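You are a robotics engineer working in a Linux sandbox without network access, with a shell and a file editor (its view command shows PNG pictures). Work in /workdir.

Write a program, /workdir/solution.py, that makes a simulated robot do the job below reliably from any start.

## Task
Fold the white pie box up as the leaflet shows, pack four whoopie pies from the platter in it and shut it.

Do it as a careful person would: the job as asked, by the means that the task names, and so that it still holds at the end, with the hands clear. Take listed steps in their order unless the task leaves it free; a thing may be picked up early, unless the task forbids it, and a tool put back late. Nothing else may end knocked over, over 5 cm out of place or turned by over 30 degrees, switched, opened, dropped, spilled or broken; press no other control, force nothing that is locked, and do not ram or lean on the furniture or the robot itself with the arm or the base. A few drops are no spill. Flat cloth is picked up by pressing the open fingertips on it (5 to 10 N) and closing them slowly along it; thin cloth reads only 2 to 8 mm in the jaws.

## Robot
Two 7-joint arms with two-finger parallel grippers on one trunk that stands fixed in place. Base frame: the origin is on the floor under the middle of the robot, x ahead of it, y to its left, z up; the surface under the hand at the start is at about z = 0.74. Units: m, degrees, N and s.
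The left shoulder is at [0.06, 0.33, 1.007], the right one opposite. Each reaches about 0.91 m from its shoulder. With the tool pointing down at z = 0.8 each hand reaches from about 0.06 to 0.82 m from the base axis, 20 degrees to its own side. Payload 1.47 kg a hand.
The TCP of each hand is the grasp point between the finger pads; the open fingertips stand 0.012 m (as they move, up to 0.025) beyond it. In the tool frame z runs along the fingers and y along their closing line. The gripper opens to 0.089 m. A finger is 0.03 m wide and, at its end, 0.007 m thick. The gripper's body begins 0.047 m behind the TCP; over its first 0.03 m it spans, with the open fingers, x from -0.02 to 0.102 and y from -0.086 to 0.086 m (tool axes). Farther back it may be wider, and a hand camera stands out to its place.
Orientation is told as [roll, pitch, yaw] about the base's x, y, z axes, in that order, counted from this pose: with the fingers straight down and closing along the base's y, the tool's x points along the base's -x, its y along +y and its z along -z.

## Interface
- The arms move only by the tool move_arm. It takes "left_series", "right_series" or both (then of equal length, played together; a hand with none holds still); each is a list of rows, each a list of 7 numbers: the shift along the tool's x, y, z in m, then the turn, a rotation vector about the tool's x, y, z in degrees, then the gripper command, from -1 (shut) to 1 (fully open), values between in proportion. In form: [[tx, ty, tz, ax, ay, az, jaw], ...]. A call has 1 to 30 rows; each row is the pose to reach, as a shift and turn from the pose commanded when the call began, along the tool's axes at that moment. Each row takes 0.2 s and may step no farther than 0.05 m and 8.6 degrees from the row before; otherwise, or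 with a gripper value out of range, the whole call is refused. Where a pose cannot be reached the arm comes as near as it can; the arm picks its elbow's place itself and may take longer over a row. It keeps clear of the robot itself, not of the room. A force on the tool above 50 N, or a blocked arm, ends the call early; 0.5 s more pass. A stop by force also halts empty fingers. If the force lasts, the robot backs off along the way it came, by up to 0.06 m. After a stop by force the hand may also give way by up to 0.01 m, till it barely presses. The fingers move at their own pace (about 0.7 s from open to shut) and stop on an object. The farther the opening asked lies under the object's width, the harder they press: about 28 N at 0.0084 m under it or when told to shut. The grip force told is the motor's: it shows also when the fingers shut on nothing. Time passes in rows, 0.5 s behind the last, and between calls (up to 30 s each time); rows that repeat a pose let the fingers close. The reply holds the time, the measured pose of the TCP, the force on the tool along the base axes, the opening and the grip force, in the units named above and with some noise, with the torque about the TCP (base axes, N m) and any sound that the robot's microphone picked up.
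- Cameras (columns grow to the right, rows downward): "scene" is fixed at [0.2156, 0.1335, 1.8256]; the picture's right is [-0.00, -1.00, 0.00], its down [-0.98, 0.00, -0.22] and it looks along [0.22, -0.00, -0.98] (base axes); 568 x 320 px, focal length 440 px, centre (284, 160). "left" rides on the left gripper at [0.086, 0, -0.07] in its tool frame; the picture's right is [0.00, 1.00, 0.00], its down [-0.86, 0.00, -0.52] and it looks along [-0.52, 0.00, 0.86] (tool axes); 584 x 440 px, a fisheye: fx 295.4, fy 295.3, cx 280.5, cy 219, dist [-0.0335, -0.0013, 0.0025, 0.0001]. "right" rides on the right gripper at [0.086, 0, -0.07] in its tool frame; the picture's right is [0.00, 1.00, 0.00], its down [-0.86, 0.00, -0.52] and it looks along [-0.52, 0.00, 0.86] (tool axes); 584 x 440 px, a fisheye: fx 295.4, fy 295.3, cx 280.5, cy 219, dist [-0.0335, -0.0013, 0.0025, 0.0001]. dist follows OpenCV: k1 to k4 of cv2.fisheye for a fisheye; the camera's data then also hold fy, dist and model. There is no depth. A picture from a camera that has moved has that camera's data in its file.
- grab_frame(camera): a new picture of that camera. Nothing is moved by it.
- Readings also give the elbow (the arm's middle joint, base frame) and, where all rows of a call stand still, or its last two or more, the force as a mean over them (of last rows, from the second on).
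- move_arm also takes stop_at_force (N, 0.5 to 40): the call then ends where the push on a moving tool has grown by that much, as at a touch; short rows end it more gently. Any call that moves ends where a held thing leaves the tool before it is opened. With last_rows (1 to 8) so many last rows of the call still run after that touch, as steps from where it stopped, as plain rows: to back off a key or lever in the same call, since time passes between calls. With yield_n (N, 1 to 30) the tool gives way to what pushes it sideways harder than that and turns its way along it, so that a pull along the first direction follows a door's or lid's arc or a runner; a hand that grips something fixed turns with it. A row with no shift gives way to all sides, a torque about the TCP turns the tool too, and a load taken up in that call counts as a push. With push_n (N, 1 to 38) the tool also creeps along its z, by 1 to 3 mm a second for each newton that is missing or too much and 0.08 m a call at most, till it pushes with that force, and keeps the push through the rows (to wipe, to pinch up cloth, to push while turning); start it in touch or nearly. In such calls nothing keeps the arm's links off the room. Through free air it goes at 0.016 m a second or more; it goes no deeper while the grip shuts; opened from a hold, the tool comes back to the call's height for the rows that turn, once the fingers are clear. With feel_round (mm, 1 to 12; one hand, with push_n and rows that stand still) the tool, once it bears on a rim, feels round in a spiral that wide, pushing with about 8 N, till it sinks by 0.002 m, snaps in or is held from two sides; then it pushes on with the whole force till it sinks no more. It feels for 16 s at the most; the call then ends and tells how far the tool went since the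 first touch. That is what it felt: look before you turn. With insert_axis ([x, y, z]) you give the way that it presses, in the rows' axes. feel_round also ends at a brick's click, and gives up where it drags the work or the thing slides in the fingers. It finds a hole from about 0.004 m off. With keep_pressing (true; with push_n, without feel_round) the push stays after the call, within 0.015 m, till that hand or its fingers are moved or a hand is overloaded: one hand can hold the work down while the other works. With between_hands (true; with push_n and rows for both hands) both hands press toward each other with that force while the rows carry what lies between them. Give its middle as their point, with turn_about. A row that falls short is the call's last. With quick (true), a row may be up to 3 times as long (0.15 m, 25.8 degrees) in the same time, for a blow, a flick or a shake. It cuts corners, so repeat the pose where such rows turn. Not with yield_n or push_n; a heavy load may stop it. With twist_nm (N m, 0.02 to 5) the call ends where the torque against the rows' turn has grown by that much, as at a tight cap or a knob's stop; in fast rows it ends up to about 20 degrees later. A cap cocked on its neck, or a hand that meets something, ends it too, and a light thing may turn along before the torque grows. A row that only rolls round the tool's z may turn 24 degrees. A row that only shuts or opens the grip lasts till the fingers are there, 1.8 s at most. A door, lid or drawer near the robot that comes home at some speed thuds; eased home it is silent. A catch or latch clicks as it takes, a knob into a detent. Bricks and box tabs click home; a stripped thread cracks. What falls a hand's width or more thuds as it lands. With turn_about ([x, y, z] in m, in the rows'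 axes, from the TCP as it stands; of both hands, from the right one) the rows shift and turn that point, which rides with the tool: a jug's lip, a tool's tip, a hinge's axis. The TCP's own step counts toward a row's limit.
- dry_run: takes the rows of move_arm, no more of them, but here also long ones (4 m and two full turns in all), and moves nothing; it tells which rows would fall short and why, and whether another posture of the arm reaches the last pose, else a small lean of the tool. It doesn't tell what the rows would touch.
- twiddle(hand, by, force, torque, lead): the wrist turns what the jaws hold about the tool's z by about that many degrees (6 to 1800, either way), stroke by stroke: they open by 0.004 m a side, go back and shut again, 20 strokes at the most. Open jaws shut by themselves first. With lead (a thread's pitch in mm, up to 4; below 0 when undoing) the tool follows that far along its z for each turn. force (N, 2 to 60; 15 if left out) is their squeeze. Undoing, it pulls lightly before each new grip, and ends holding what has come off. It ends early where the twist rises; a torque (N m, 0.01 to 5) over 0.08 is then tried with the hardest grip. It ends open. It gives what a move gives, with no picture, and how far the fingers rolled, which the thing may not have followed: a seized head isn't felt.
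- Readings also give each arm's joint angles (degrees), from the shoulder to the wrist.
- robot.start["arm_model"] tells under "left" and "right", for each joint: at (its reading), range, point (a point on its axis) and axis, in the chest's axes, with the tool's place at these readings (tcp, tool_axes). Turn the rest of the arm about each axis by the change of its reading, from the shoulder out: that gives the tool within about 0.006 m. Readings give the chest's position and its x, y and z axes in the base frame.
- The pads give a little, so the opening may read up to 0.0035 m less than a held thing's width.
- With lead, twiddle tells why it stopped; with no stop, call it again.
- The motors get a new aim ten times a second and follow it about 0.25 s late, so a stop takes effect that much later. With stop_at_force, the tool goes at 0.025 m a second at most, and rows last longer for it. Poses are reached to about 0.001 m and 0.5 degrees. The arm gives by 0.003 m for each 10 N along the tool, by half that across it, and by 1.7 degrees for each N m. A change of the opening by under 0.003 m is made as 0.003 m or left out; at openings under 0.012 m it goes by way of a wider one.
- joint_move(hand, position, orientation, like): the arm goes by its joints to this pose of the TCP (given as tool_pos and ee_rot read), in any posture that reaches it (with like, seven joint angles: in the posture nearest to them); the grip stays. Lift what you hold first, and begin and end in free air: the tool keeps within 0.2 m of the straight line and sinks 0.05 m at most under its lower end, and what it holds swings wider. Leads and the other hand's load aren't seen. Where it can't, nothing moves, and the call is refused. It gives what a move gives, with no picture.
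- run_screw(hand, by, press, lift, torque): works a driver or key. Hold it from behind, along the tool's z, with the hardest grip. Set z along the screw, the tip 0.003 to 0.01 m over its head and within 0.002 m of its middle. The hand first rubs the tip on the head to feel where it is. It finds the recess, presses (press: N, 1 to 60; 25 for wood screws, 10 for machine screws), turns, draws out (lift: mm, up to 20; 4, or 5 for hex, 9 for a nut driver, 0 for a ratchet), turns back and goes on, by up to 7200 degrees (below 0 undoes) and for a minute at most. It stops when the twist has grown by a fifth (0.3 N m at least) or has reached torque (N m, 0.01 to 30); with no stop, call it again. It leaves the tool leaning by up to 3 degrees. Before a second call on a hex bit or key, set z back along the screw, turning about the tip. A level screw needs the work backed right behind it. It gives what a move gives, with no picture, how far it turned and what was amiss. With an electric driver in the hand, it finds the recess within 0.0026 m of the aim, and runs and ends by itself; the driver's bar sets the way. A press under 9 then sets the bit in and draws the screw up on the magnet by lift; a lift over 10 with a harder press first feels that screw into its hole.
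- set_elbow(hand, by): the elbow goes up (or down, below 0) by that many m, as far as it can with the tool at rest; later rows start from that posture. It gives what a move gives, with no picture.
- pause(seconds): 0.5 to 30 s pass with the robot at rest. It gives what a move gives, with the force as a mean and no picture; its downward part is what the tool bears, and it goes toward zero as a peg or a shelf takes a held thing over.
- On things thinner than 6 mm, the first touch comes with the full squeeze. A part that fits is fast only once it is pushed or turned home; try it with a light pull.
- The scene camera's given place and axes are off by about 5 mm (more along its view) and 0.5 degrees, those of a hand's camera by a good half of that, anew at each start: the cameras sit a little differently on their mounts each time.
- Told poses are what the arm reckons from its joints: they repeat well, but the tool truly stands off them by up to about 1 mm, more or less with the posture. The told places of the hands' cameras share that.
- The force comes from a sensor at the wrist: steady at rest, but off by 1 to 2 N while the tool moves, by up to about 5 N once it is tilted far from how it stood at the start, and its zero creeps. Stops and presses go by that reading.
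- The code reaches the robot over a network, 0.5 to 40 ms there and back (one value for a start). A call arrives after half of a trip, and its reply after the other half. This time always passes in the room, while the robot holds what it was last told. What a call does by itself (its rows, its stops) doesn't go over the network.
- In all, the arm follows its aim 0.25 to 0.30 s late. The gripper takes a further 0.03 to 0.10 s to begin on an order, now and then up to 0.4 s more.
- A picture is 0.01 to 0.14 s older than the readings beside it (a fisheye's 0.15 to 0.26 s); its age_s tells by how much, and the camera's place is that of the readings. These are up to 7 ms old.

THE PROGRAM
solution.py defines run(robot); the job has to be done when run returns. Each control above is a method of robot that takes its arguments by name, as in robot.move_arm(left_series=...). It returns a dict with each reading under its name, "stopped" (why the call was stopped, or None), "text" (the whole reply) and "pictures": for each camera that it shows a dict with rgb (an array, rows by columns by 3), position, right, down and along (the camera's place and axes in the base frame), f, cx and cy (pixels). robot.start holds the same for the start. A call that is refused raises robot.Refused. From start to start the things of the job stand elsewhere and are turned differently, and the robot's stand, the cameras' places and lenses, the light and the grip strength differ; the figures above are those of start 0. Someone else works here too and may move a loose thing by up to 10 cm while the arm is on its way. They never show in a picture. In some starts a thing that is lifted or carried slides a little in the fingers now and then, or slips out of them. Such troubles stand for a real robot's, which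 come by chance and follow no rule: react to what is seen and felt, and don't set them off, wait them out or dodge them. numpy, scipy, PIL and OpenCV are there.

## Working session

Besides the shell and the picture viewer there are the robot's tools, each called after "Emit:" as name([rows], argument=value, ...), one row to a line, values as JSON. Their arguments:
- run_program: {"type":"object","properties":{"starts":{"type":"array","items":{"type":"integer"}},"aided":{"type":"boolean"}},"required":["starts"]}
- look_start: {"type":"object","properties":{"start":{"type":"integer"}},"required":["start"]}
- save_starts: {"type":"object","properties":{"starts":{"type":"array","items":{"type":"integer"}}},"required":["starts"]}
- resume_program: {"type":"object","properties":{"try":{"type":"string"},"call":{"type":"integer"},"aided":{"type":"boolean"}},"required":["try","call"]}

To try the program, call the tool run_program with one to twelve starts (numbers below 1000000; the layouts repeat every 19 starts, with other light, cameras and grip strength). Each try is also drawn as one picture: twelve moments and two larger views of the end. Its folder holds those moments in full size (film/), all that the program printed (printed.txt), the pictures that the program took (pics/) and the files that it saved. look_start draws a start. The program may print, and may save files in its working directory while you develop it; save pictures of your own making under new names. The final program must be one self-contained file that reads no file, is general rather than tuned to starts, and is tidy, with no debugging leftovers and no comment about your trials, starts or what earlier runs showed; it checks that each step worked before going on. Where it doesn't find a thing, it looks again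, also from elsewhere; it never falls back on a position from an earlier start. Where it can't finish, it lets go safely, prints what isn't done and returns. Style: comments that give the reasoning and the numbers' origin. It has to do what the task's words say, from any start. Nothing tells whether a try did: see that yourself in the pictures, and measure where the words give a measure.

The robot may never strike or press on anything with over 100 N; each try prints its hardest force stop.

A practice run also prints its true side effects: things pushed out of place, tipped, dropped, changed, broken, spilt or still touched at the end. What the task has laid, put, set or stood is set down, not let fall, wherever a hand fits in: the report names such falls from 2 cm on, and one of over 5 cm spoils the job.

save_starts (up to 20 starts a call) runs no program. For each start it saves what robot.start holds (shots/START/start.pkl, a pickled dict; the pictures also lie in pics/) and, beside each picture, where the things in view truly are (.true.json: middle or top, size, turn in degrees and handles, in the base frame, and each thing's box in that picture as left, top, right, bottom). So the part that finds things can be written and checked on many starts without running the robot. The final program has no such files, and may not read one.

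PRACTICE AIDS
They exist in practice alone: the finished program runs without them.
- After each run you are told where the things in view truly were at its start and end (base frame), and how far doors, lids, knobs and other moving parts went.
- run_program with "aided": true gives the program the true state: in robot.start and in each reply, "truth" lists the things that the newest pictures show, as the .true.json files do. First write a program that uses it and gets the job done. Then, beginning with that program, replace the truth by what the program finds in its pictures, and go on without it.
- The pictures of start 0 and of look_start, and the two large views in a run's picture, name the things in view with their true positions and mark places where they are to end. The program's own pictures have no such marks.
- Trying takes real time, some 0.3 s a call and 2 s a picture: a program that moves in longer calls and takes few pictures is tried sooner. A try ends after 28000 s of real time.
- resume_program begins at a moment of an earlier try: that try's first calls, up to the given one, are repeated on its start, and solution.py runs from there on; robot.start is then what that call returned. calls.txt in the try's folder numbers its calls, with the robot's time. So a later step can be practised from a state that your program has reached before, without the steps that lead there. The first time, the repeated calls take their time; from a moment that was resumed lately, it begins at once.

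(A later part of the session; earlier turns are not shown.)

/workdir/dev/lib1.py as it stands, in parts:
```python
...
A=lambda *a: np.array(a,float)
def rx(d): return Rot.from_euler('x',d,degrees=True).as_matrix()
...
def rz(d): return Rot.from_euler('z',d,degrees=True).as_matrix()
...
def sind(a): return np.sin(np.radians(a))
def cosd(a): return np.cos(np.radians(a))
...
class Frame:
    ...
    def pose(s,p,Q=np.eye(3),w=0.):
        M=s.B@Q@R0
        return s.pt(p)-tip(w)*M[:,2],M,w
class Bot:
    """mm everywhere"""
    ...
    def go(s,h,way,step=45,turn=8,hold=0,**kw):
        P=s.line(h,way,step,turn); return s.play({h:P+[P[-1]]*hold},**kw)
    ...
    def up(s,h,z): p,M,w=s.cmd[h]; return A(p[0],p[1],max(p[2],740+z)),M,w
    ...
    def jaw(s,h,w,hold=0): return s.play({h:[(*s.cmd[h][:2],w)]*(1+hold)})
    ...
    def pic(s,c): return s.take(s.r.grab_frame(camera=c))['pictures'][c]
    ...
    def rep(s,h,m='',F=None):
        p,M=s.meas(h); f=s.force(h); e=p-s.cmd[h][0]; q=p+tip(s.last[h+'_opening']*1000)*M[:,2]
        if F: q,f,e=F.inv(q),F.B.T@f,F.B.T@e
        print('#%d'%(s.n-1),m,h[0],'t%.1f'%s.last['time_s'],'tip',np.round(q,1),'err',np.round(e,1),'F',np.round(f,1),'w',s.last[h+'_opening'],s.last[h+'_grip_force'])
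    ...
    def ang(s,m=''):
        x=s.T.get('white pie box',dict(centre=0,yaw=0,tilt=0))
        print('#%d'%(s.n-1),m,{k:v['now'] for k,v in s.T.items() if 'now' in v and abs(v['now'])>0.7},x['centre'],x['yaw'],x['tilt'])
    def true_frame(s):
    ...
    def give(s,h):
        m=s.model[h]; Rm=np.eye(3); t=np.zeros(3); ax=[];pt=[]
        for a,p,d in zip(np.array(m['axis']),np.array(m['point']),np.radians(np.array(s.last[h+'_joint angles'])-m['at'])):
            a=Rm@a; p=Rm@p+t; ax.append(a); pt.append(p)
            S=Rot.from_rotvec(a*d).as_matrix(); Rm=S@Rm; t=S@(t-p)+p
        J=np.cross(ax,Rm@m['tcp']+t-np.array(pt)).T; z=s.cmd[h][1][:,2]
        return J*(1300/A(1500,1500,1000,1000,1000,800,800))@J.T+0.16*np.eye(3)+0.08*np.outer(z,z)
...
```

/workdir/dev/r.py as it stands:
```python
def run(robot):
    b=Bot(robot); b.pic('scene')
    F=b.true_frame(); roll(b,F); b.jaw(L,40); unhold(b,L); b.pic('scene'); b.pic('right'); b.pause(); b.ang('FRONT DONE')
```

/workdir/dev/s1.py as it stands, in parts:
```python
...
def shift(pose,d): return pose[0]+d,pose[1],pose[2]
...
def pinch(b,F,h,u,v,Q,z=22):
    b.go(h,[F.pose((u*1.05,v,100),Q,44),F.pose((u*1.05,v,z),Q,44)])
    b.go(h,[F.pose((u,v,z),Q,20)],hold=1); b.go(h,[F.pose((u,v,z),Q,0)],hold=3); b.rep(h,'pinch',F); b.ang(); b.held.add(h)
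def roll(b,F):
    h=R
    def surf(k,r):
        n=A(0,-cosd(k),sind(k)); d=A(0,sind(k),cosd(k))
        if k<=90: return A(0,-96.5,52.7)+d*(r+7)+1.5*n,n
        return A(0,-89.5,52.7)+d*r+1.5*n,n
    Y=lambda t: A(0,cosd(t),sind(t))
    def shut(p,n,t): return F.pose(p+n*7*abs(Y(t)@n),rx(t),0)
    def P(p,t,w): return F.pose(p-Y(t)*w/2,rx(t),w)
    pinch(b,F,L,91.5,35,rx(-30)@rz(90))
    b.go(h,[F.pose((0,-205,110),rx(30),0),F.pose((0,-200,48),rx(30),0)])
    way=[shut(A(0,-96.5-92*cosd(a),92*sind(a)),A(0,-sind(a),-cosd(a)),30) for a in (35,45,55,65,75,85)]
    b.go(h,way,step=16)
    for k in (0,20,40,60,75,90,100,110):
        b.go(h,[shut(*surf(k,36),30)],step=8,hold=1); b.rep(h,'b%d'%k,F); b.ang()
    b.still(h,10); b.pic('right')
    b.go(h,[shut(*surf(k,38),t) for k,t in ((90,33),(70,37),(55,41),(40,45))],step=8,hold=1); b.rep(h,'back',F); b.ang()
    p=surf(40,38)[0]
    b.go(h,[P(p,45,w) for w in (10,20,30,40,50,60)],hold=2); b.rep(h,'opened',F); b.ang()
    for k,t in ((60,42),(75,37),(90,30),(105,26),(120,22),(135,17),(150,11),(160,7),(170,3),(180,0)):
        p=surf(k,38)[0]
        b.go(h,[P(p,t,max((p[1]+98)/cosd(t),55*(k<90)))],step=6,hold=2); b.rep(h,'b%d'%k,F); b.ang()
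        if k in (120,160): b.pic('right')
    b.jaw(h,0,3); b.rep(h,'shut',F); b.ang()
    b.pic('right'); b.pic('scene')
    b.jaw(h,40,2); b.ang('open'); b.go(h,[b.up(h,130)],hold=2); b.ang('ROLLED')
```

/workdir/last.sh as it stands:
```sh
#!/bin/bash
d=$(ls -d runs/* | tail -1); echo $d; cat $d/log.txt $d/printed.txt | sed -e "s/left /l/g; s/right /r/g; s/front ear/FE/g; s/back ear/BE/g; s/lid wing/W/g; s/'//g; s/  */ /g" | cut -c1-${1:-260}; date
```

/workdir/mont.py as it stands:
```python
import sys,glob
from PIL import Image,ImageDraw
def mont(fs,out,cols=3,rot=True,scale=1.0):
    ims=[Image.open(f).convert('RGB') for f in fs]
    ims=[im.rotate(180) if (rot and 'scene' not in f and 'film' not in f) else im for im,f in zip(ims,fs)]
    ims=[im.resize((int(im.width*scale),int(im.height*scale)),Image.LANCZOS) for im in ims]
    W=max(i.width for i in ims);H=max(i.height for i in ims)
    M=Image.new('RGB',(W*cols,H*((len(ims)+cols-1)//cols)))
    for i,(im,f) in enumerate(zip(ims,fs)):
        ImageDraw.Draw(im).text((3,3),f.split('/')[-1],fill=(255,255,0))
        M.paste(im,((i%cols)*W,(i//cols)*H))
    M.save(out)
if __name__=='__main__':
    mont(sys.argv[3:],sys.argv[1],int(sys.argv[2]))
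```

Emit:
resume_program(try="023_start0", call=71, aided=true)

```text
start 0: the program ran to its end; ended at 186 s after 41 calls; force stops 0; side effects: none; picture: runs/024_start0/film.png
truly, at the start (base frame, m): white pie box middle [0.443, 0.244, 0.741], turned -5.0 degrees; whoopie pie middle [0.549, -0.105, 0.766], turned 172.0 degrees; white pie box inside top [0.443, 0.246, 0.743], turned -5.0 degrees; whoopie pie middle [0.598, -0.183, 0.766], turned 102.0 degrees; whoopie pie middle [0.476, -0.151, 0.766], turned -118.0 degrees; whoopie pie middle [0.525, -0.229, 0.766], turned 32.0 degrees; white pie box front wall middle [0.431, 0.122, 0.741], turned to -0.0 degrees (shut 90.0, open 0.0); white pie box wall top middle [0.428, 0.093, 0.741], turned to -0.0 degrees (shut 90.0, open 0.0); platter middle [0.537, -0.167, 0.746], turned 32.0 degrees; white pie box inner wall middle [0.426, 0.065, 0.741], turned to 0.0 degrees (shut 90.0, open 0.0); white pie box right front ear middle [0.548, 0.111, 0.741], turned to -0.0 degrees (shut 90.0, open 0.0); white pie box left front ear middle [0.315, 0.133, 0.741], turned to -0.0 degrees (shut 90.0, open 0.0); white pie box right side middle [0.559, 0.233, 0.741], turned to 0.0 degrees (shut 90.0, open 0.0); white pie box left side middle [0.326, 0.255, 0.741], turned to 0.0 degrees (shut 90.0, open 0.0); white pie box back wall middle [0.454, 0.366, 0.741], turned to -0.0 degrees (shut 90.0, open 0.0); leaflet middle [0.745, 0.223, 0.873], turned -92.0 degrees
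truly, at the end (base frame, m): white pie box middle [0.432, 0.259, 0.742], turned -1.0 degrees; whoopie pie middle [0.549, -0.105, 0.766], turned 172.0 degrees; white pie box inside top [0.432, 0.261, 0.743], turned -1.0 degrees; whoopie pie middle [0.598, -0.183, 0.766], turned 102.0 degrees; whoopie pie middle [0.476, -0.151, 0.766], turned -118.0 degrees; whoopie pie middle [0.525, -0.229, 0.766], turned 32.0 degrees; white pie box inner wall middle [0.43, 0.145, 0.81], turned to 1.4 degrees (shut 90.0, open 0.0); white pie box wall top middle [0.43, 0.133, 0.785], turned to 63.1 degrees (shut 90.0, open 0.0); white pie box right side middle [0.528, 0.258, 0.767], turned to 81.5 degrees (shut 90.0, open 0.0); white pie box front wall middle [0.43, 0.147, 0.762], turned to 51.6 degrees (shut 90.0, open 0.0); white pie box right back ear middle [0.532, 0.379, 0.766], turned to -5.2 degrees (shut 90.0, open 0.0); white pie box left front ear middle [0.364, 0.163, 0.771], turned to 80.5 degrees (shut 90.0, open 0.0); white pie box right front ear middle [0.497, 0.161, 0.771], turned to 82.2 degrees (shut 90.0, open 0.0); white pie box back wall middle [0.435, 0.382, 0.742], turned to -0.0 degrees (shut 90.0, open 0.0); white pie box left side middle [0.337, 0.261, 0.767], turned to 81.0 degrees (shut 90.0, open 0.0); white pie box left back ear middle [0.338, 0.383, 0.766], turned to -3.3 degrees (shut 90.0, open 0.0)
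truly, parts that move: white pie box front wall turns from 90 (shut) to 0 (open) degrees: -0 at the start, -0 to 90.6 on the way, 51.6 at the end; white pie box wall top turns from 90 (shut) to 0 (open) degrees: -0 at the start, -0 to 106.7 on the way, 63.1 at the end; white pie box inner wall turns from 90 (shut) to 0 (open) degrees: 0 at the start, 0 to 14.1 on the way, 1.4 at the end; white pie box right front ear turns from 90 (shut) to 0 (open) degrees: -0 at the start, -18.3 to 145.1 on the way, 82.2 at the end; white pie box left front ear turns from 90 (shut) to 0 (open) degrees: -0 at the start, -16.2 to 143.5 on the way, 80.5 at the end; white pie box right side turns from 90 (shut) to 0 (open) degrees: 0 at the start, 0 to 142.9 on the way, 81.5 at the end; white pie box left side turns from 90 (shut) to 0 (open) degrees: 0 at the start, 0 to 142 on the way, 81 at the end; white pie box back wall turns from 90 (shut) to 0 (open) degrees: -0 at the start, -0.1 to 0.1 on the way, -0 at the end
```

```bash
cd /workdir; ./last.sh 230
```

```text
runs/024_start0
#4 pinch l t134.3 tip [91.1 34.6 22. ] err [-0.4 -0.3 0.2] F [-0.2 0.7 3.3] w 0.0027 25.2
#4 {rside: 89.7, rBE: -5.2, inner wall: 1.3, wall top: 1.3, rFE: 85.9, front wall: 38.2, lFE: 80.4, lside: 76.5} [0.432, 0.259, 0.741] -1.0 0
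#7 b0 r t140.5 tip [ -0.2 -104.4 96. ] err [-0.1 -0.4 0.3] F [ 1.1 -1.6 0.8] w 0.0 22.2
#7 {inner wall: 3.9, rside: 89.7, wall top: 4.6, rBE: -5.2, front wall: 85.2, lFE: 88.2, rFE: 89.3, lside: 76.4} [0.432, 0.26, 0.741] -1.0 0
#8 b20 r t141.9 tip [ -1.6 -88.5 94.5] err [-1.5 -1. -0.6] F [-0.6 -2.8 -0.7] w 0.0 22.0
#8 {inner wall: 7.6, rside: 89.7, wall top: 9.1, rBE: -5.2, front wall: 90.5, lFE: 91.6, rFE: 90.1, lside: 76.4} [0.432, 0.26, 0.742] -1.0 0
#9 b40 r t143.2 tip [ -1.2 -72.8 88.7] err [-1.1 -0.9 0.6] F [-0.7 -3.9 0.3] w 0.0 22.3
#9 {inner wall: 13.1, rside: 89.7, wall top: 23.3, rBE: -5.2, front wall: 90.6, lFE: 94.1, rFE: 91.4, lside: 76.4} [0.432, 0.261, 0.742] -1.0 0
#10 b60 r t144.5 tip [ -0.8 -60.8 77.4] err [-0.8 -0.7 1.9] F [-0.5 -3.4 2. ] w 0.0 21.5
#10 {inner wall: 14.1, wall top: 43.1, rside: 89.7, front wall: 90.6, rBE: -5.2, lFE: 99.5, rFE: 91.9, lside: 77.9} [0.432, 0.261, 0.741] -1.0 0
#11 b75 r t145.6 tip [ -0.8 -56.1 70. ] err [-0.8 -0.3 3. ] F [-0.5 -3.5 3.3] w 0.0 22.7
#11 {inner wall: 13.9, wall top: 55.3, rside: 89.7, front wall: 90.6, rBE: -5.2, lFE: 103.0, rFE: 91.9, lside: 80.2} [0.432, 0.261, 0.741] -1.0 0
#12 b90 r t146.8 tip [ -0.8 -53.7 61.6] err [-0.8 -0.2 3.9] F [-0.7 -3.3 4.7] w 0.0 22.3
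#12 {inner wall: 13.7, wall top: 68.7, rside: 89.7, front wall: 90.6, rBE: -5.2, lFE: 105.8, rFE: 92.0, lside: 84.2} [0.432, 0.261, 0.741] -1.0 0
#13 b100 r t147.7 tip [ -0.6 -52.8 56.3] err [-0.6 0.2 4. ] F [-0.7 -2.9 4.7] w 0.0 22.4
#13 {inner wall: 12.4, wall top: 78.4, rside: 89.7, front wall: 90.6, rBE: -5.2, lFE: 105.7, rFE: 92.0, lside: 87.5} [0.432, 0.261, 0.741] -1.0 0
#14 b110 r t148.6 tip [ -0.6 -52.4 51.4] err [-0.6 0.8 4.5] F [-0.6 -2.3 5.1] w 0.0 21.5
#14 {inner wall: 12.3, wall top: 85.9, rside: 89.7, front wall: 90.6, rBE: -5.2, lFE: 104.7, rFE: 92.0, lside: 90.4, lBE: -3.3} [0.432, 0.261, 0.741] -1.0 0
#17 back r t153.4 tip [ -1.5 -69.2 88.2] err [-1.4 0.1 -0.3] F [ 0.3 -1.5 0.1] w 0.0 22.2
#17 {inner wall: 3.6, rside: 89.6, wall top: 60.2, rBE: -5.2, front wall: 75.8, lFE: 86.6, rFE: 88.7, lside: 81.3} [0.432, 0.259, 0.742] -1.0 0
#18 opened r t155.6 tip [ -1.8 -90.9 67.8] err [-1.7 -0.7 0.7] F [ 0.3 -1.4 2.5] w 0.0612 0.0
#18 {inner wall: 6.1, wall top: 77.9, rside: 89.6, front wall: 51.7, rBE: -5.2, lFE: 80.5, rFE: 87.0, lside: 81.0} [0.432, 0.259, 0.742] -1.0 0
#19 b60 r t157.1 tip [ -1.6 -79.5 60.1] err [-1.6 -0.4 1.7] F [ 0.1 -2. 3. ] w 0.0577 0.1
#19 {inner wall: 4.6, wall top: 74.0, rside: 89.6, front wall: 65.3, rBE: -5.2, rFE: 88.0, lFE: 83.4, lside: 79.5} [0.432, 0.259, 0.742] -1.0 0
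#20 b75 r t158.9 tip [ -1.2 -76.3 51. ] err [-1.3 -0.2 1.4] F [-0.7 -1.9 3.1] w 0.0593 0.2
#20 {inner wall: 4.4, wall top: 73.2, front wall: 68.0, rside: 89.6, rBE: -5.2, rFE: 88.2, lFE: 84.1, lside: 79.2} [0.432, 0.259, 0.742] -1.0 0
#21 b90 r t160.2 tip [ -1.1 -74.4 44.6] err [-1.2 0.8 3.3] F [-0.6 -1.2 5.2] w 0.0577 3.8
#21 {inner wall: 5.6, wall top: 78.2, front wall: 70.6, rside: 89.6, rFE: 88.4, lFE: 87.5, rBE: -5.2, lside: 79.6} [0.432, 0.259, 0.742] -1.0 0
#22 b105 r t161.6 tip [ -1.3 -74.1 38.4] err [-1.3 1.3 4.5] F [-0.6 -0.6 6.6] w 0.055 4.9
#22 {inner wall: 7.5, wall top: 85.1, front wall: 67.1, rside: 89.7, rFE: 88.2, lFE: 88.5, rBE: -5.2, lside: 82.0} [0.432, 0.259, 0.742] -1.0 0
#23 b120 r t162.7 tip [ -1.1 -75.3 31.6] err [-1.1 1.8 4.5] F [-0.9 0. 6.6] w 0.0499 4.0
#23 {inner wall: 8.6, wall top: 93.1, front wall: 62.1, rside: 89.7, lFE: 88.6, rFE: 87.8, rBE: -5.2, lside: 85.8} [0.432, 0.259, 0.742] -1.0 0
#25 b135 r t163.8 tip [ -0.9 -78.2 25.7] err [-1. 1.7 3.9] F [-0.5 0.3 5.8] w 0.0425 3.5
#25 {inner wall: 8.7, front wall: 54.8, wall top: 100.6, rside: 89.7, lFE: 87.0, rFE: 87.3, rBE: -5.2, lside: 89.2} [0.432, 0.259, 0.742] -1.0 0
#26 b150 r t164.9 tip [ -0.7 -81.4 22.9] err [-0.8 2.2 4.8] F [-0.4 1.3 6.2] w 0.0343 5.0
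#26 {inner wall: 9.0, front wall: 49.4, wall top: 103.4, rside: 89.8, lFE: 87.0, rFE: 87.0, rBE: -5.2, lside: 89.8} [0.432, 0.259, 0.742] -1.0 0
#27 b160 r t166.1 tip [ -0.6 -85.6 19.2] err [-0.8 1.1 2.7] F [0.1 0.9 3.8] w 0.0331 11.2
#27 {inner wall: 8.9, front wall: 43.8, wall top: 105.4, rside: 89.7, lFE: 86.2, rFE: 86.4, rBE: -5.2, lside: 89.5} [0.432, 0.259, 0.742] -1.0 0
#29 b170 r t167.2 tip [ -0.8 -89.2 18.7] err [-0.9 0.5 3.1] F [1.6 1.1 3. ] w 0.0328 9.4
#29 {inner wall: 8.9, front wall: 41.8, wall top: 105.9, rside: 89.7, lFE: 85.7, rFE: 86.2, rBE: -5.2, lside: 89.3} [0.432, 0.259, 0.742] -1.0 0
#30 b180 r t168.3 tip [ -0.9 -91.7 17.7] err [-0.9 1.4 2.7] F [-0.4 0.7 3.8] w 0.0324 7.5
#30 {inner wall: 8.9, front wall: 41.2, wall top: 106.6, rside: 89.6, lFE: 86.1, rFE: 86.1, rBE: -5.2, lside: 89.5} [0.432, 0.259, 0.742] -1.0 0
#31 shut r t174.5 tip [ -0.9 -91.6 17.6] err [-0.9 1.5 2.6] F [-0.3 0.8 3.7] w 0.0324 8.2
#31 {inner wall: 8.9, front wall: 41.2, wall top: 106.7, rside: 89.7, lFE: 86.4, rFE: 86.1, rBE: -5.2, lside: 89.5} [0.432, 0.259, 0.742] -1.0 0
#34 open {inner wall: 7.4, front wall: 41.7, wall top: 106.7, rside: 89.7, lFE: 86.5, rFE: 86.1, rBE: -5.2, lside: 88.4} [0.432, 0.259, 0.742] -1.0 0
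#35 ROLLED {rside: 89.7, inner wall: 1.4, rBE: -5.2, wall top: 63.1, front wall: 51.6, lFE: 80.5, rFE: 87.1, lside: 81.0} [0.432, 0.259, 0.742] -1.0 0
#41 FRONT DONE {inner wall: 1.4, wall top: 63.1, rside: 81.5, front wall: 51.6, rBE: -5.2, lFE: 80.5, rFE: 82.2, lside: 81.0, lBE: -3.3} [0.432, 0.259, 0.742] -1.0 0
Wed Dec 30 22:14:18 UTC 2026
```

```bash
cd /workdir; ls runs/024_start0/pics; python mont.py /tmp/m.png 2 $(ls runs/024_start0/pics/*right.png | tail -5)
```

```text
091_scene.json
091_scene.png
108_right.json
108_right.png
117_right.json
117_right.png
122_right.json
122_right.png
127_right.json
127_right.png
128_scene.json
128_scene.png
135_scene.json
135_scene.png
136_right.json
136_right.png
```

View /tmp/m.png

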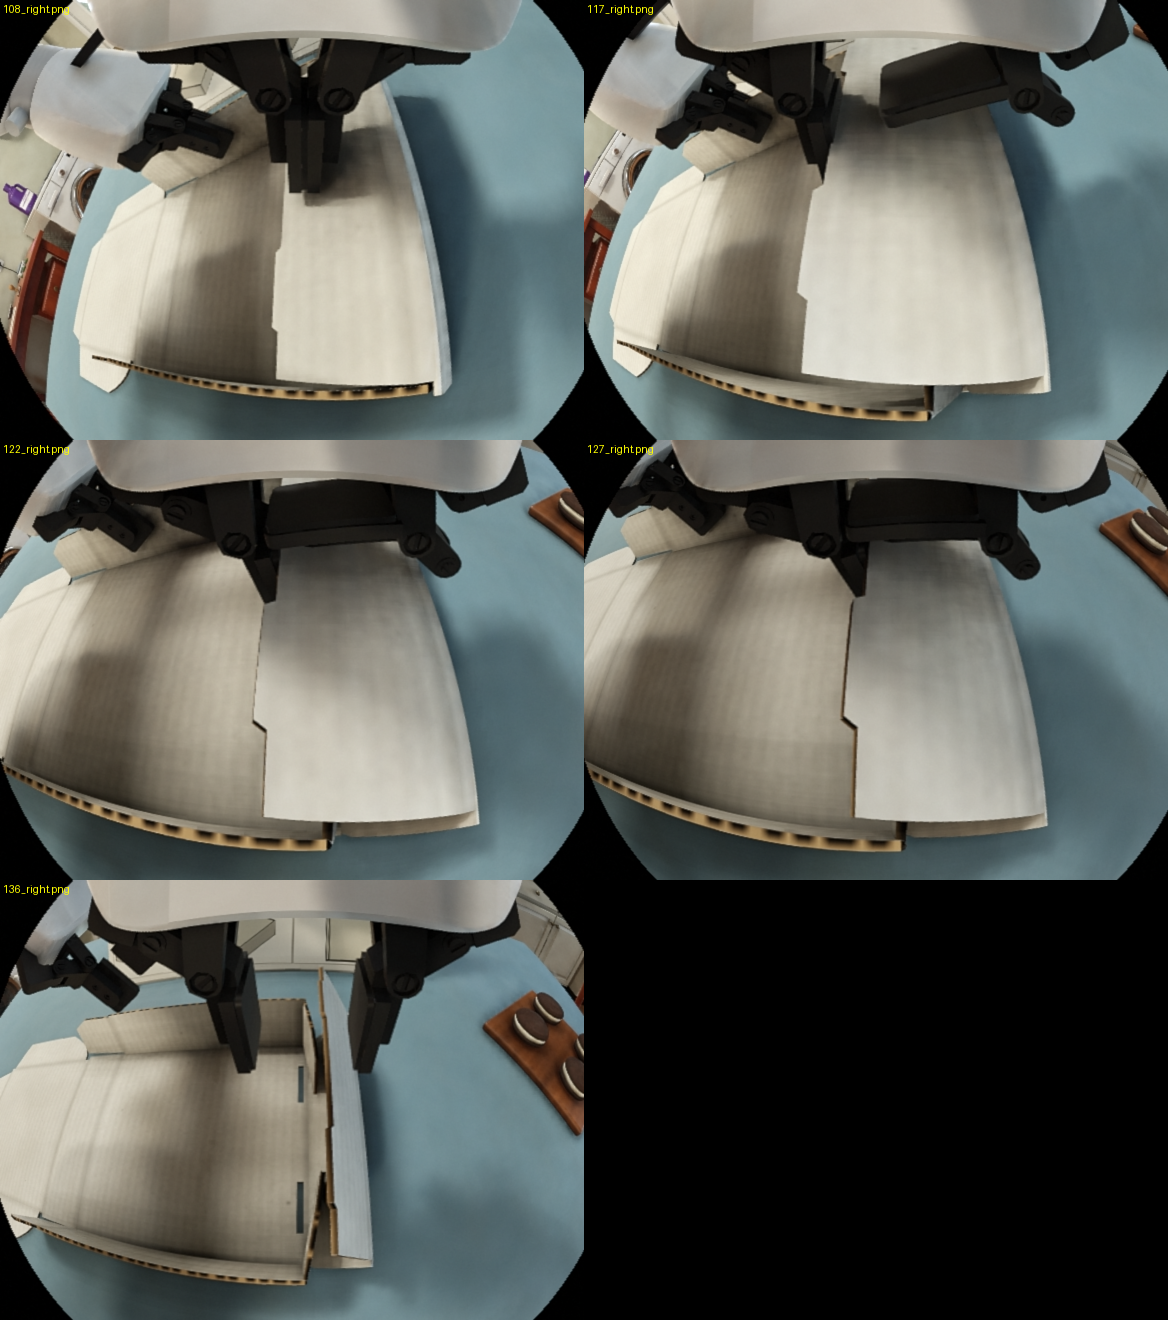

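```bash
cd /workdir; python - <<'E'
s=open('dev/s1.py').read()
i=s.index('def roll(b,F):')
s=s[:i]+'''def roll(b,F):
    h=R
    def surf(a,k,r=38):
        n=A(0,-sind(a+k),-cosd(a+k)); d=A(0,-cosd(a+k),sind(a+k)); H=A(0,-96.5-51.2*cosd(a),1.5+51.2*sind(a))
        return (H+d*(r+7) if k<=90 else H+A(0,7,0)+d*r)+1.5*n,n
    Y=lambda t: A(0,cosd(t),sind(t))
    def shut(p,n,t): return F.pose(p+n*7*abs(Y(t)@n),rx(t),0)
    def P(p,t,w): return F.pose(p-Y(t)*w/2,rx(t),w)
    pinch(b,F,L,91.5,35,rx(-30)@rz(90))
    b.go(h,[F.pose((0,-205,110),rx(30),0),F.pose((0,-200,48),rx(30),0)])
    way=[shut(*surf(a,0,36),30) for a in (35,45,55,65,75,85)]
    b.go(h,way,step=16); C=b.give(h)
    b.go(h,[shift(shut(*surf(90,k,36),30),-C@F.B@surf(90,k)[1]*min(5,k/10)) for k in (0,15,30,45,60,75,85,95,100)],step=8,hold=10); b.rep(h,'b100',F); b.ang()
    b.go(h,[shut(*surf(a,k),t) for a,k,t in ((90,90,32),(80,75,36),(70,65,40),(55,60,43),(40,55,45),(30,50,45))],step=12); b.rep(h,'back',F); b.ang()
    b.go(h,[P(surf(30,50)[0],45,62)],step=8,hold=3); b.rep(h,'opened',F); b.ang()
    for a,k,t in ((45,60,45),(55,63,45),(65,65,45),(75,70,44),(83,78,41)):
        b.go(h,[P(surf(a,k)[0],t,62)],step=8,hold=1); b.rep(h,'a%d'%a,F); b.ang()
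    for k,t in ((90,35),(105,30),(120,24),(135,17),(150,11),(160,7),(170,3),(180,0)):
        p,n=surf(90,k)
        b.go(h,[shift(P(p,t,(p[1]+98)/cosd(t)),C@A(0,0,-5*n[2]))],step=6,hold=2); b.rep(h,'b%d'%k,F); b.ang()
        if k in (90,120,160): b.pic('right')
    b.jaw(h,0,3); b.rep(h,'shut',F); b.ang()
    b.pic('right'); b.pic('scene')
    b.jaw(h,40,2); b.ang('open'); b.go(h,[b.up(h,130)],hold=2); b.ang('ROLLED')
'''
open('dev/s1.py','w').write(s)
E
cat dev/lib1.py dev/s1.py dev/r.py > solution.py
```

```text
(no output)
```

Emit:
resume_program(try="023_start0", call=71, aided=true)

```text
start 0: the program ran to its end; ended at 175 s after 36 calls; force stops 0; side effects: none; picture: runs/025_start0/film.png
truly, at the start (base frame, m): white pie box middle [0.443, 0.244, 0.741], turned -5.0 degrees; whoopie pie middle [0.549, -0.105, 0.766], turned 172.0 degrees; white pie box inside top [0.443, 0.246, 0.743], turned -5.0 degrees; whoopie pie middle [0.598, -0.183, 0.766], turned 102.0 degrees; whoopie pie middle [0.476, -0.151, 0.766], turned -118.0 degrees; whoopie pie middle [0.525, -0.229, 0.766], turned 32.0 degrees; white pie box front wall middle [0.431, 0.122, 0.741], turned to -0.0 degrees (shut 90.0, open 0.0); white pie box wall top middle [0.428, 0.093, 0.741], turned to -0.0 degrees (shut 90.0, open 0.0); platter middle [0.537, -0.167, 0.746], turned 32.0 degrees; white pie box inner wall middle [0.426, 0.065, 0.741], turned to 0.0 degrees (shut 90.0, open 0.0); white pie box right front ear middle [0.548, 0.111, 0.741], turned to -0.0 degrees (shut 90.0, open 0.0); white pie box left front ear middle [0.315, 0.133, 0.741], turned to -0.0 degrees (shut 90.0, open 0.0); white pie box right side middle [0.559, 0.233, 0.741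], turned to 0.0 degrees (shut 90.0, open 0.0); white pie box left side middle [0.326, 0.255, 0.741], turned to 0.0 degrees (shut 90.0, open 0.0); white pie box back wall middle [0.454, 0.366, 0.741], turned to -0.0 degrees (shut 90.0, open 0.0); leaflet middle [0.745, 0.223, 0.873], turned -92.0 degrees
truly, at the end (base frame, m): white pie box middle [0.432, 0.26, 0.742], turned -1.0 degrees; whoopie pie middle [0.549, -0.105, 0.766], turned 172.0 degrees; white pie box inside top [0.432, 0.262, 0.743], turned -1.0 degrees; whoopie pie middle [0.598, -0.183, 0.766], turned 102.0 degrees; whoopie pie middle [0.476, -0.151, 0.766], turned -118.0 degrees; whoopie pie middle [0.525, -0.229, 0.766], turned 32.0 degrees; white pie box inner wall middle [0.43, 0.154, 0.803], turned to 36.7 degrees (shut 90.0, open 0.0); white pie box wall top middle [0.43, 0.133, 0.785], turned to 55.5 degrees (shut 90.0, open 0.0); white pie box right side middle [0.528, 0.258, 0.767], turned to 81.5 degrees (shut 90.0, open 0.0); white pie box front wall middle [0.43, 0.147, 0.762], turned to 51.5 degrees (shut 90.0, open 0.0); white pie box right back ear middle [0.533, 0.38, 0.766], turned to -5.2 degrees (shut 90.0, open 0.0); white pie box left front ear middle [0.363, 0.163, 0.771], turned to 80.5 degrees (shut 90.0, open 0.0); white pie box right front ear middle [0.497, 0.161, 0.771], turned to 82.2 degrees (shut 90.0, open 0.0); white pie box back wall middle [0.435, 0.382, 0.742], turned to -0.0 degrees (shut 90.0, open 0.0); white pie box left side middle [0.337, 0.262, 0.767], turned to 81.0 degrees (shut 90.0, open 0.0); white pie box left back ear middle [0.338, 0.384, 0.766], turned to -3.3 degrees (shut 90.0, open 0.0)
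truly, parts that move: white pie box front wall turns from 90 (shut) to 0 (open) degrees: -0 at the start, -0 to 90.5 on the way, 51.5 at the end; white pie box wall top turns from 90 (shut) to 0 (open) degrees: -0 at the start, -0 to 97 on the way, 55.5 at the end; white pie box inner wall turns from 90 (shut) to 0 (open) degrees: 0 at the start, 0 to 65.1 on the way, 36.7 at the end; white pie box right front ear turns from 90 (shut) to 0 (open) degrees: -0 at the start, -0 to 90.8 on the way, 82.2 at the end; white pie box left front ear turns from 90 (shut) to 0 (open) degrees: -0 at the start, -0 to 106.1 on the way, 80.5 at the end; white pie box right side turns from 90 (shut) to 0 (open) degrees: 0 at the start, 0 to 90 on the way, 81.5 at the end; white pie box left side turns from 90 (shut) to 0 (open) degrees: 0 at the start, 0 to 91.6 on the way, 81 at the end; white pie box back wall turns from 90 (shut) to 0 (open) degrees: -0 at the start, -0 to 0.1 on the way, -0 at the end
```

```bash
cd /workdir; ./last.sh 200 | sed -e 's/[lr]BE: [-0-9.]*,\? \?//g'; d=$(ls -d runs/* | tail -1); python mont.py /tmp/m.png 3 $(ls $d/pics/*right.png | tail -5)
```

```text
runs/025_start0
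#4 pinch l t134.5 tip [91.7 35.1 21.7] err [ 0.3 0.2 -0.2] F [0.1 1.4 0.8] w 0.0027 25.2
#4 {rside: 89.7, inner wall: 1.3, wall top: 1.3, rFE: 85.8, front wall: 38.2, lFE: 80.4, lside: 76.5} [0.432, 0.26, 0.742] -1.0 0
#7 b100 r t144.9 tip [ -0.8 -53. 52.9] err [0.1 1.4 4.1] F [-0. -1.8 4.8] w 0.0 22.1
#7 {inner wall: 11.7, wall top: 84.6, rside: 89.5, front wall: 90.5, lFE: 103.1, rFE: 90.8, lside: 89.5} [0.432, 0.262, 0.742] -2.0 0
#8 back r t148.2 tip [ -0.4 -155. 70.7] err [-0.4 0.8 0.5] F [-0.1 -0.5 -0.5] w 0.0 22.5
#8 {inner wall: 1.5, rside: 89.6, wall top: 44.6, front wall: 50.0, lFE: 80.5, rFE: 86.9, lside: 81.0} [0.432, 0.26, 0.742] -1.0 0
#9 opened r t150.1 tip [ -0.2 -172.6 49.7] err [-0.2 -0.6 0.5] F [ 0.1 -0.6 -0.4] w 0.062 0.0
#9 {rside: 89.6, wall top: 44.6, inner wall: 1.5, front wall: 49.9, lFE: 80.5, rFE: 86.9, lside: 81.0} [0.432, 0.26, 0.742] -1.0 0
#10 a45 r t151.7 tip [ -0.5 -144.3 60.1] err [-0.5 0.1 0.5] F [ 0.1 -1.1 -0.4] w 0.062 0.1
#10 {inner wall: 1.5, wall top: 45.1, rside: 89.6, front wall: 55.2, lFE: 81.1, rFE: 87.3, lside: 80.5} [0.432, 0.26, 0.742] -1.0 0
#11 a55 r t153.0 tip [ -0.6 -128.3 62.4] err [-0.6 -0.3 0.4] F [-0.4 -1.2 -0.5] w 0.062 0.1
#11 {wall top: 48.0, inner wall: 1.5, rside: 89.6, front wall: 64.1, rFE: 87.9, lFE: 83.1, lside: 79.4} [0.432, 0.26, 0.742] -1.0 0
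#12 a65 r t154.1 tip [ -0.8 -112.3 61.5] err [-0.8 -0.1 0.1] F [ 0. -1.6 -0.2] w 0.062 0.1
#12 {wall top: 51.2, inner wall: 1.6, rside: 89.6, front wall: 73.0, rFE: 88.5, lFE: 85.3, lside: 78.9} [0.432, 0.26, 0.742] -1.0 0
#13 a75 r t155.4 tip [ -0.8 -96.4 56.7] err [-0.8 -0.3 0.3] F [-0.2 -1.4 0.6] w 0.062 0.1
#13 {wall top: 57.1, inner wall: 2.8, front wall: 81.0, rside: 89.6, rFE: 89.0, lFE: 88.2, lside: 78.7} [0.432, 0.26, 0.742] -1.0 0
#14 a83 r t156.5 tip [ -0.9 -84.1 48.9] err [-0.9 0. 0.8] F [-0.1 -1.5 2. ] w 0.0624 0.7
#14 {wall top: 63.3, inner wall: 4.9, front wall: 88.7, rside: 89.6, rFE: 89.5, lFE: 101.9, lside: 80.5} [0.432, 0.26, 0.741] -1.0 0
#15 b90 r t158.1 tip [ -1.2 -76.5 35.3] err [-0.1 -0.8 0.9] F [ 0.5 -1.5 2.6] w 0.0569 1.4
#15 {wall top: 83.9, inner wall: 8.8, front wall: 90.5, rside: 89.6, rFE: 90.0, lFE: 106.1, lside: 88.9} [0.432, 0.26, 0.741] -1.0 0
#17 b105 r t159.2 tip [ -1.4 -75.9 31.4] err [-0.3 0.1 3.5] F [-0.2 -2.1 5.1] w 0.053 1.5
#17 {wall top: 90.0, inner wall: 11.6, front wall: 90.5, rside: 89.6, lFE: 103.7, rFE: 90.1, lside: 91.5, } [0.432, 0.26, 0.741] -1.0 0
#18 b120 r t160.3 tip [ -1. -75.1 30.8] err [-0.2 2.5 7.9] F [-2.6 -2.8 12.1] w 0.0476 3.5
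#18 {wall top: 84.8, inner wall: 24.4, front wall: 90.5, rside: 89.6, lFE: 102.4, rFE: 90.2, lside: 91.6, } [0.432, 0.261, 0.741] -1.0 0
#20 b135 r t161.6 tip [ -1.6 -80.1 19.3] err [-0.8 0.4 0.5] F [ 0.2 -0.1 2.5] w 0.0382 0.6
#20 {wall top: 96.0, inner wall: 38.3, front wall: 89.3, rside: 89.9, lFE: 90.4, rFE: 89.6, lside: 90.0, } [0.432, 0.259, 0.742] -1.0 0
#21 b150 r t162.7 tip [ -1. -84. 17.3] err [-0.4 0.2 1.4] F [0.6 0.7 2.3] w 0.0289 2.1
#21 {wall top: 96.9, inner wall: 51.5, front wall: 89.2, rside: 90.0, lFE: 89.6, rFE: 89.6, lside: 90.0, } [0.432, 0.26, 0.741] -1.0 0
#22 b160 r t163.8 tip [ -1. -86.5 15.4] err [-0.7 0.4 0.5] F [0.5 1. 2.3] w 0.0226 2.1
#22 {wall top: 97.0, inner wall: 61.7, front wall: 89.1, rside: 90.0, lFE: 89.6, rFE: 89.6, lside: 90.0, } [0.432, 0.26, 0.742] -1.0 0
#24 b170 r t165.0 tip [ -1. -88.5 16.1] err [-0.8 1.3 1.6] F [0.6 2.5 2.8] w 0.0222 15.7
#24 {wall top: 96.3, inner wall: 63.4, front wall: 88.8, rside: 89.9, lFE: 89.5, rFE: 89.5, lside: 90.0, } [0.432, 0.259, 0.741] -1.0 0
#25 b180 r t166.1 tip [ -0.7 -90. 17. ] err [-0.7 2.6 2.4] F [1.2 4.9 2.2] w 0.0218 26.9
#25 {wall top: 95.9, inner wall: 64.1, front wall: 88.8, rside: 89.9, lFE: 89.5, rFE: 89.5, lside: 90.0} [0.432, 0.257, 0.742] -1.0 0
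#26 shut r t167.4 tip [ -0.7 -90.1 17. ] err [-0.7 2.5 2.4] F [1. 4.6 2.2] w 0.0218 26.2
#26 {wall top: 95.1, inner wall: 65.1, front wall: 88.8, rside: 89.9, lFE: 89.5, rFE: 89.5, lside: 89.9} [0.432, 0.257, 0.742] -1.0 0
#29 open {wall top: 88.7, inner wall: 59.4, front wall: 88.1, rside: 89.7, lFE: 89.5, rFE: 89.5, lside: 89.5} [0.433, 0.259, 0.741] -1.0 0
#30 ROLLED {rside: 89.7, inner wall: 36.7, wall top: 55.5, front wall: 51.5, lFE: 80.5, rFE: 87.1, lside: 81.0} [0.432, 0.26, 0.742] -1.0 0
#36 FRONT DONE {inner wall: 36.7, wall top: 55.5, rside: 81.5, front wall: 51.5, lFE: 80.5, rFE: 82.2, lside: 81.0, } [0.432, 0.26, 0.742] -1.0 0
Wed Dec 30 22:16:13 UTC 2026
```

View /tmp/m.png

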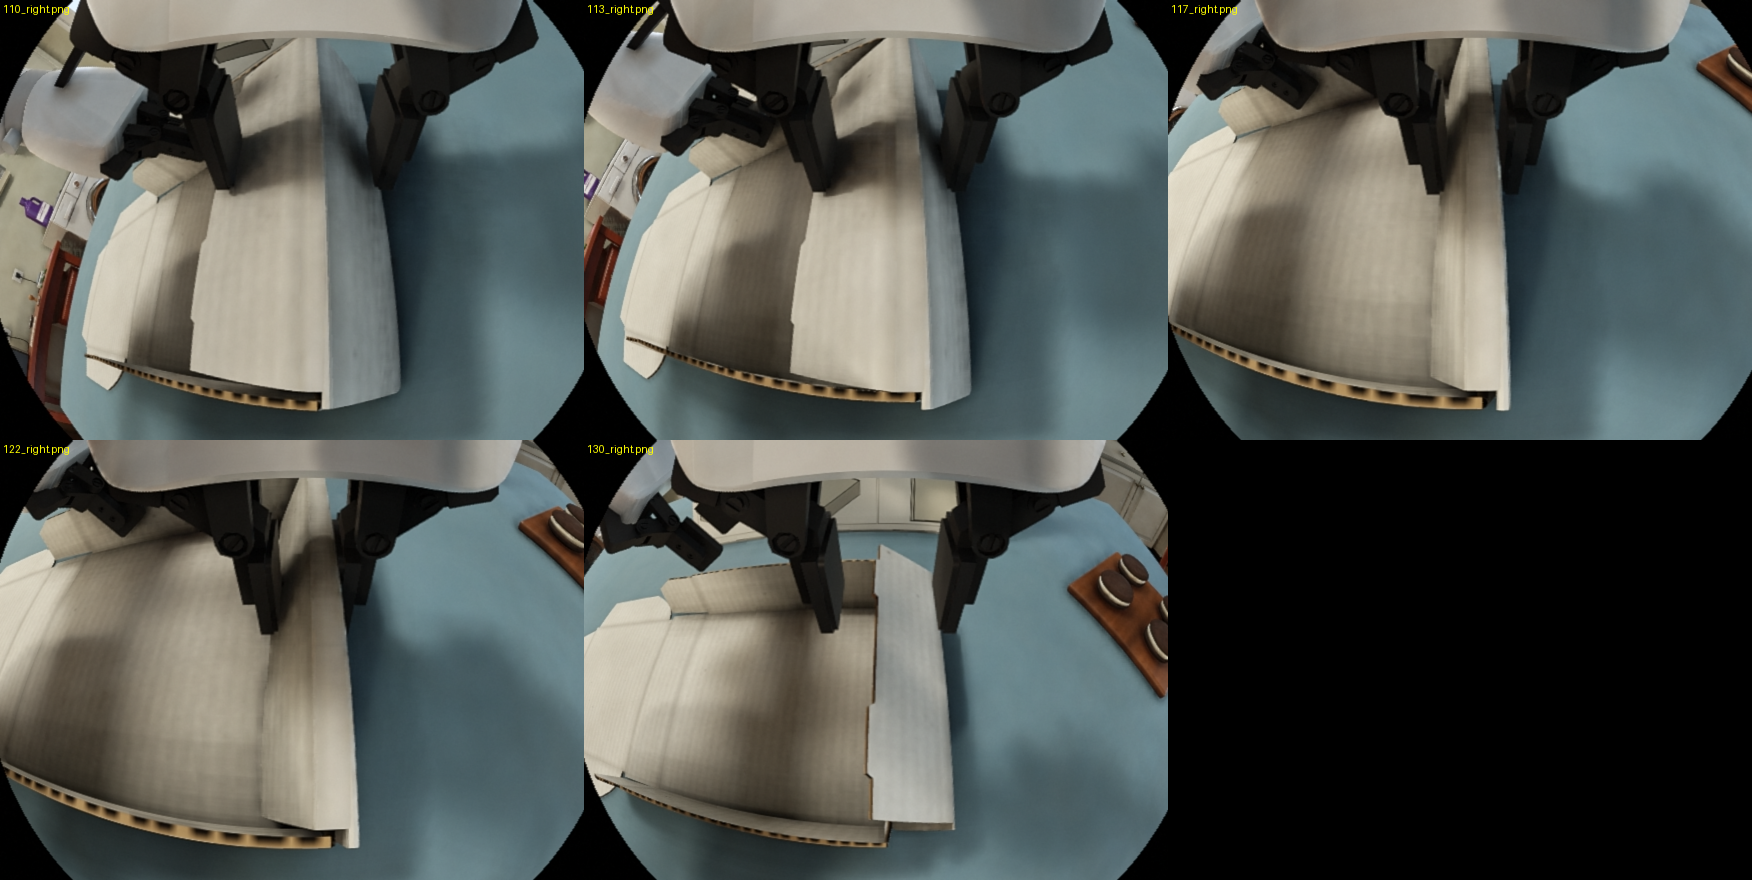

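```bash
cd /workdir; tail -42 runs/025_start0/calls.txt | cut -c1-150
```

```text
66 125.7 s move_arm
67 126.6 s move_arm
68 127.7 s move_arm
69 129.2 s move_arm
70 129.3 s grab_frame
71 130.3 s pause
72 130.3 s grab_frame
73 131.8 s move_arm
74 132.7 s move_arm
75 134.5 s move_arm
76 136.3 s move_arm
77 139.4 s move_arm
78 144.9 s move_arm
79 148.2 s move_arm
80 150.1 s move_arm
81 151.7 s move_arm
82 153.0 s move_arm
83 154.1 s move_arm
84 155.4 s move_arm
85 156.5 s move_arm
86 158.1 s move_arm
87 158.1 s grab_frame
88 159.2 s move_arm
89 160.3 s move_arm
90 160.3 s grab_frame
91 161.6 s move_arm
92 162.7 s move_arm
93 163.8 s move_arm
94 163.9 s grab_frame
95 165.0 s move_arm
96 166.1 s move_arm
97 167.4 s move_arm
98 167.4 s grab_frame
99 167.5 s grab_frame
100 169.6 s move_arm
101 171.2 s move_arm
102 172.3 s move_arm
103 173.0 s move_arm
104 173.9 s move_arm
105 173.9 s grab_frame
106 173.9 s grab_frame
107 175.0 s pause
```

```bash
cd /workdir; cat > dev/r.py <<'E'
def run(robot):
    b=Bot(robot); b.pic('scene'); h=R
    F=b.true_frame(); b.held.add(L)
    Y=lambda t: A(0,cosd(t),sind(t))
    def O(z,t,w,v=-98): return F.pose(A(0,v,z)+Y(t)*w/2,rx(t),w)
    def st(m,*p,hold=2): b.go(h,[O(*p)],step=3,hold=hold); b.rep(h,m,F); b.ang(); b.rep(L,'L',F)
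    st('down',6,5,29)
    st('close',6,3,23)
    b.go(h,[(*O(6,3,22)[:2],0)],hold=3); b.rep(h,'shut',F); b.ang()
    for z in (9,12,15,18,21):
        w=b.last[h+'_opening']*1000
        b.go(h,[(*O(z,3,w)[:2],0)],hold=3); b.rep(h,'z%d'%z,F); b.ang(); b.rep(L,'L',F)
    b.pic('right')
    for z in (15,9,6):
        w=b.last[h+'_opening']*1000
        b.go(h,[(*O(z,0,w)[:2],0)],hold=3); b.rep(h,'z%d'%z,F); b.ang()
    b.pic('right')
    b.jaw(h,40,2); b.ang('open'); b.go(h,[b.up(h,130)],hold=2); b.ang('ROLLED')
E
cat dev/lib1.py dev/s1.py dev/r.py > solution.py
cat > last.sh <<'E'
#!/bin/bash
d=$(ls -d runs/* | tail -1); echo $d; cat $d/log.txt $d/printed.txt | sed -e "s/left /l/g; s/right /r/g; s/front ear/FE/g; s/back ear/BE/g; s/lid wing/W/g; s/'//g; s/  */ /g; s/[lr]BE: -[0-9]\.[0-9],\? \?//g" | cut -c1-${1:-260}; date
E
```

```text
(no output)
```

Emit:
resume_program(try="025_start0", call=92, aided=true)

```text
start 0: the program ran to its end; ended at 183 s after 17 calls; force stops 0; side effects: pie box right side is still touched; picture: runs/026_start0/film.png
truly, at the start (base frame, m): white pie box middle [0.443, 0.244, 0.741], turned -5.0 degrees; whoopie pie middle [0.549, -0.105, 0.766], turned 172.0 degrees; white pie box inside top [0.443, 0.246, 0.743], turned -5.0 degrees; whoopie pie middle [0.598, -0.183, 0.766], turned 102.0 degrees; whoopie pie middle [0.476, -0.151, 0.766], turned -118.0 degrees; whoopie pie middle [0.525, -0.229, 0.766], turned 32.0 degrees; white pie box front wall middle [0.431, 0.122, 0.741], turned to -0.0 degrees (shut 90.0, open 0.0); white pie box wall top middle [0.428, 0.093, 0.741], turned to -0.0 degrees (shut 90.0, open 0.0); platter middle [0.537, -0.167, 0.746], turned 32.0 degrees; white pie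 box inner wall middle [0.426, 0.065, 0.741], turned to 0.0 degrees (shut 90.0, open 0.0); white pie box right front ear middle [0.548, 0.111, 0.741], turned to -0.0 degrees (shut 90.0, open 0.0); white pie box left front ear middle [0.315, 0.133, 0.741], turned to -0.0 degrees (shut 90.0, open 0.0); white pie box right side middle [0.559, 0.233, 0.741], turned to 0.0 degrees (shut 90.0, open 0.0); white pie box left side middle [0.326, 0.255, 0.741], turned to 0.0 degrees (shut 90.0, open 0.0); white pie box back wall middle [0.454, 0.366, 0.741], turned to -0.0 degrees (shut 90.0, open 0.0); leaflet middle [0.745, 0.223, 0.873], turned -92.0 degrees
truly, at the end (base frame, m): white pie box middle [0.432, 0.26, 0.742], turned -1.0 degrees; whoopie pie middle [0.549, -0.105, 0.766], turned 172.0 degrees; white pie box inside top [0.432, 0.262, 0.744], turned -1.0 degrees; whoopie pie middle [0.598, -0.183, 0.766], turned 102.0 degrees; whoopie pie middle [0.476, -0.151, 0.766], turned -118.0 degrees; whoopie pie middle [0.525, -0.229, 0.766], turned 32.0 degrees; white pie box right side middle [0.524, 0.258, 0.768], turned to 89.7 degrees (shut 90.0, open 0.0); white pie box wall top middle [0.431, 0.167, 0.795], turned to 75.5 degrees (shut 90.0, open 0.0); white pie box right back ear middle [0.529, 0.38, 0.767], turned to -5.2 degrees (shut 90.0, open 0.0); white pie box inner wall middle [0.431, 0.17, 0.771], turned to 103.5 degrees (shut 90.0, open 0.0); white pie box front wall middle [0.43, 0.163, 0.769], turned to 89.6 degrees (shut 90.0, open 0.0); white pie box right front ear middle [0.493, 0.166, 0.769], turned to 89.6 degrees (shut 90.0, open 0.0); white pie box left front ear middle [0.368, 0.168, 0.77], turned to 89.6 degrees (shut 90.0, open 0.0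); white pie box back wall middle [0.435, 0.382, 0.741], turned to 0.5 degrees (shut 90.0, open 0.0); white pie box left side middle [0.34, 0.262, 0.768], turned to 88.5 degrees (shut 90.0, open 0.0); white pie box right lid wing middle [0.544, 0.501, 0.742], turned to 0.4 degrees (shut 90.0, open 0.0)
truly, parts that move: white pie box front wall turns from 90 (shut) to 0 (open) degrees: -0 at the start, -0 to 90.5 on the way, 89.6 at the end; white pie box wall top turns from 90 (shut) to 0 (open) degrees: -0 at the start, -0 to 96.9 on the way, 75.5 at the end; white pie box inner wall turns from 90 (shut) to 0 (open) degrees: 0 at the start, 0 to 109.5 on the way, 103.5 at the end; white pie box right front ear turns from 90 (shut) to 0 (open) degrees: -0 at the start, -0 to 90.8 on the way, 89.6 at the end; white pie box left front ear turns from 90 (shut) to 0 (open) degrees: -0 at the start, -0 to 106.1 on the way, 89.6 at the end; white pie box right side turns from 90 (shut) to 0 (open) degrees: 0 at the start, 0 to 90.5 on the way, 89.7 at the end; white pie box left side turns from 90 (shut) to 0 (open) degrees: 0 at the start, 0 to 91.6 on the way, 88.5 at the end; white pie box back wall turns from 90 (shut) to 0 (open) degrees: -0 at the start, -0 to 0.7 on the way, 0.5 at the end
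```

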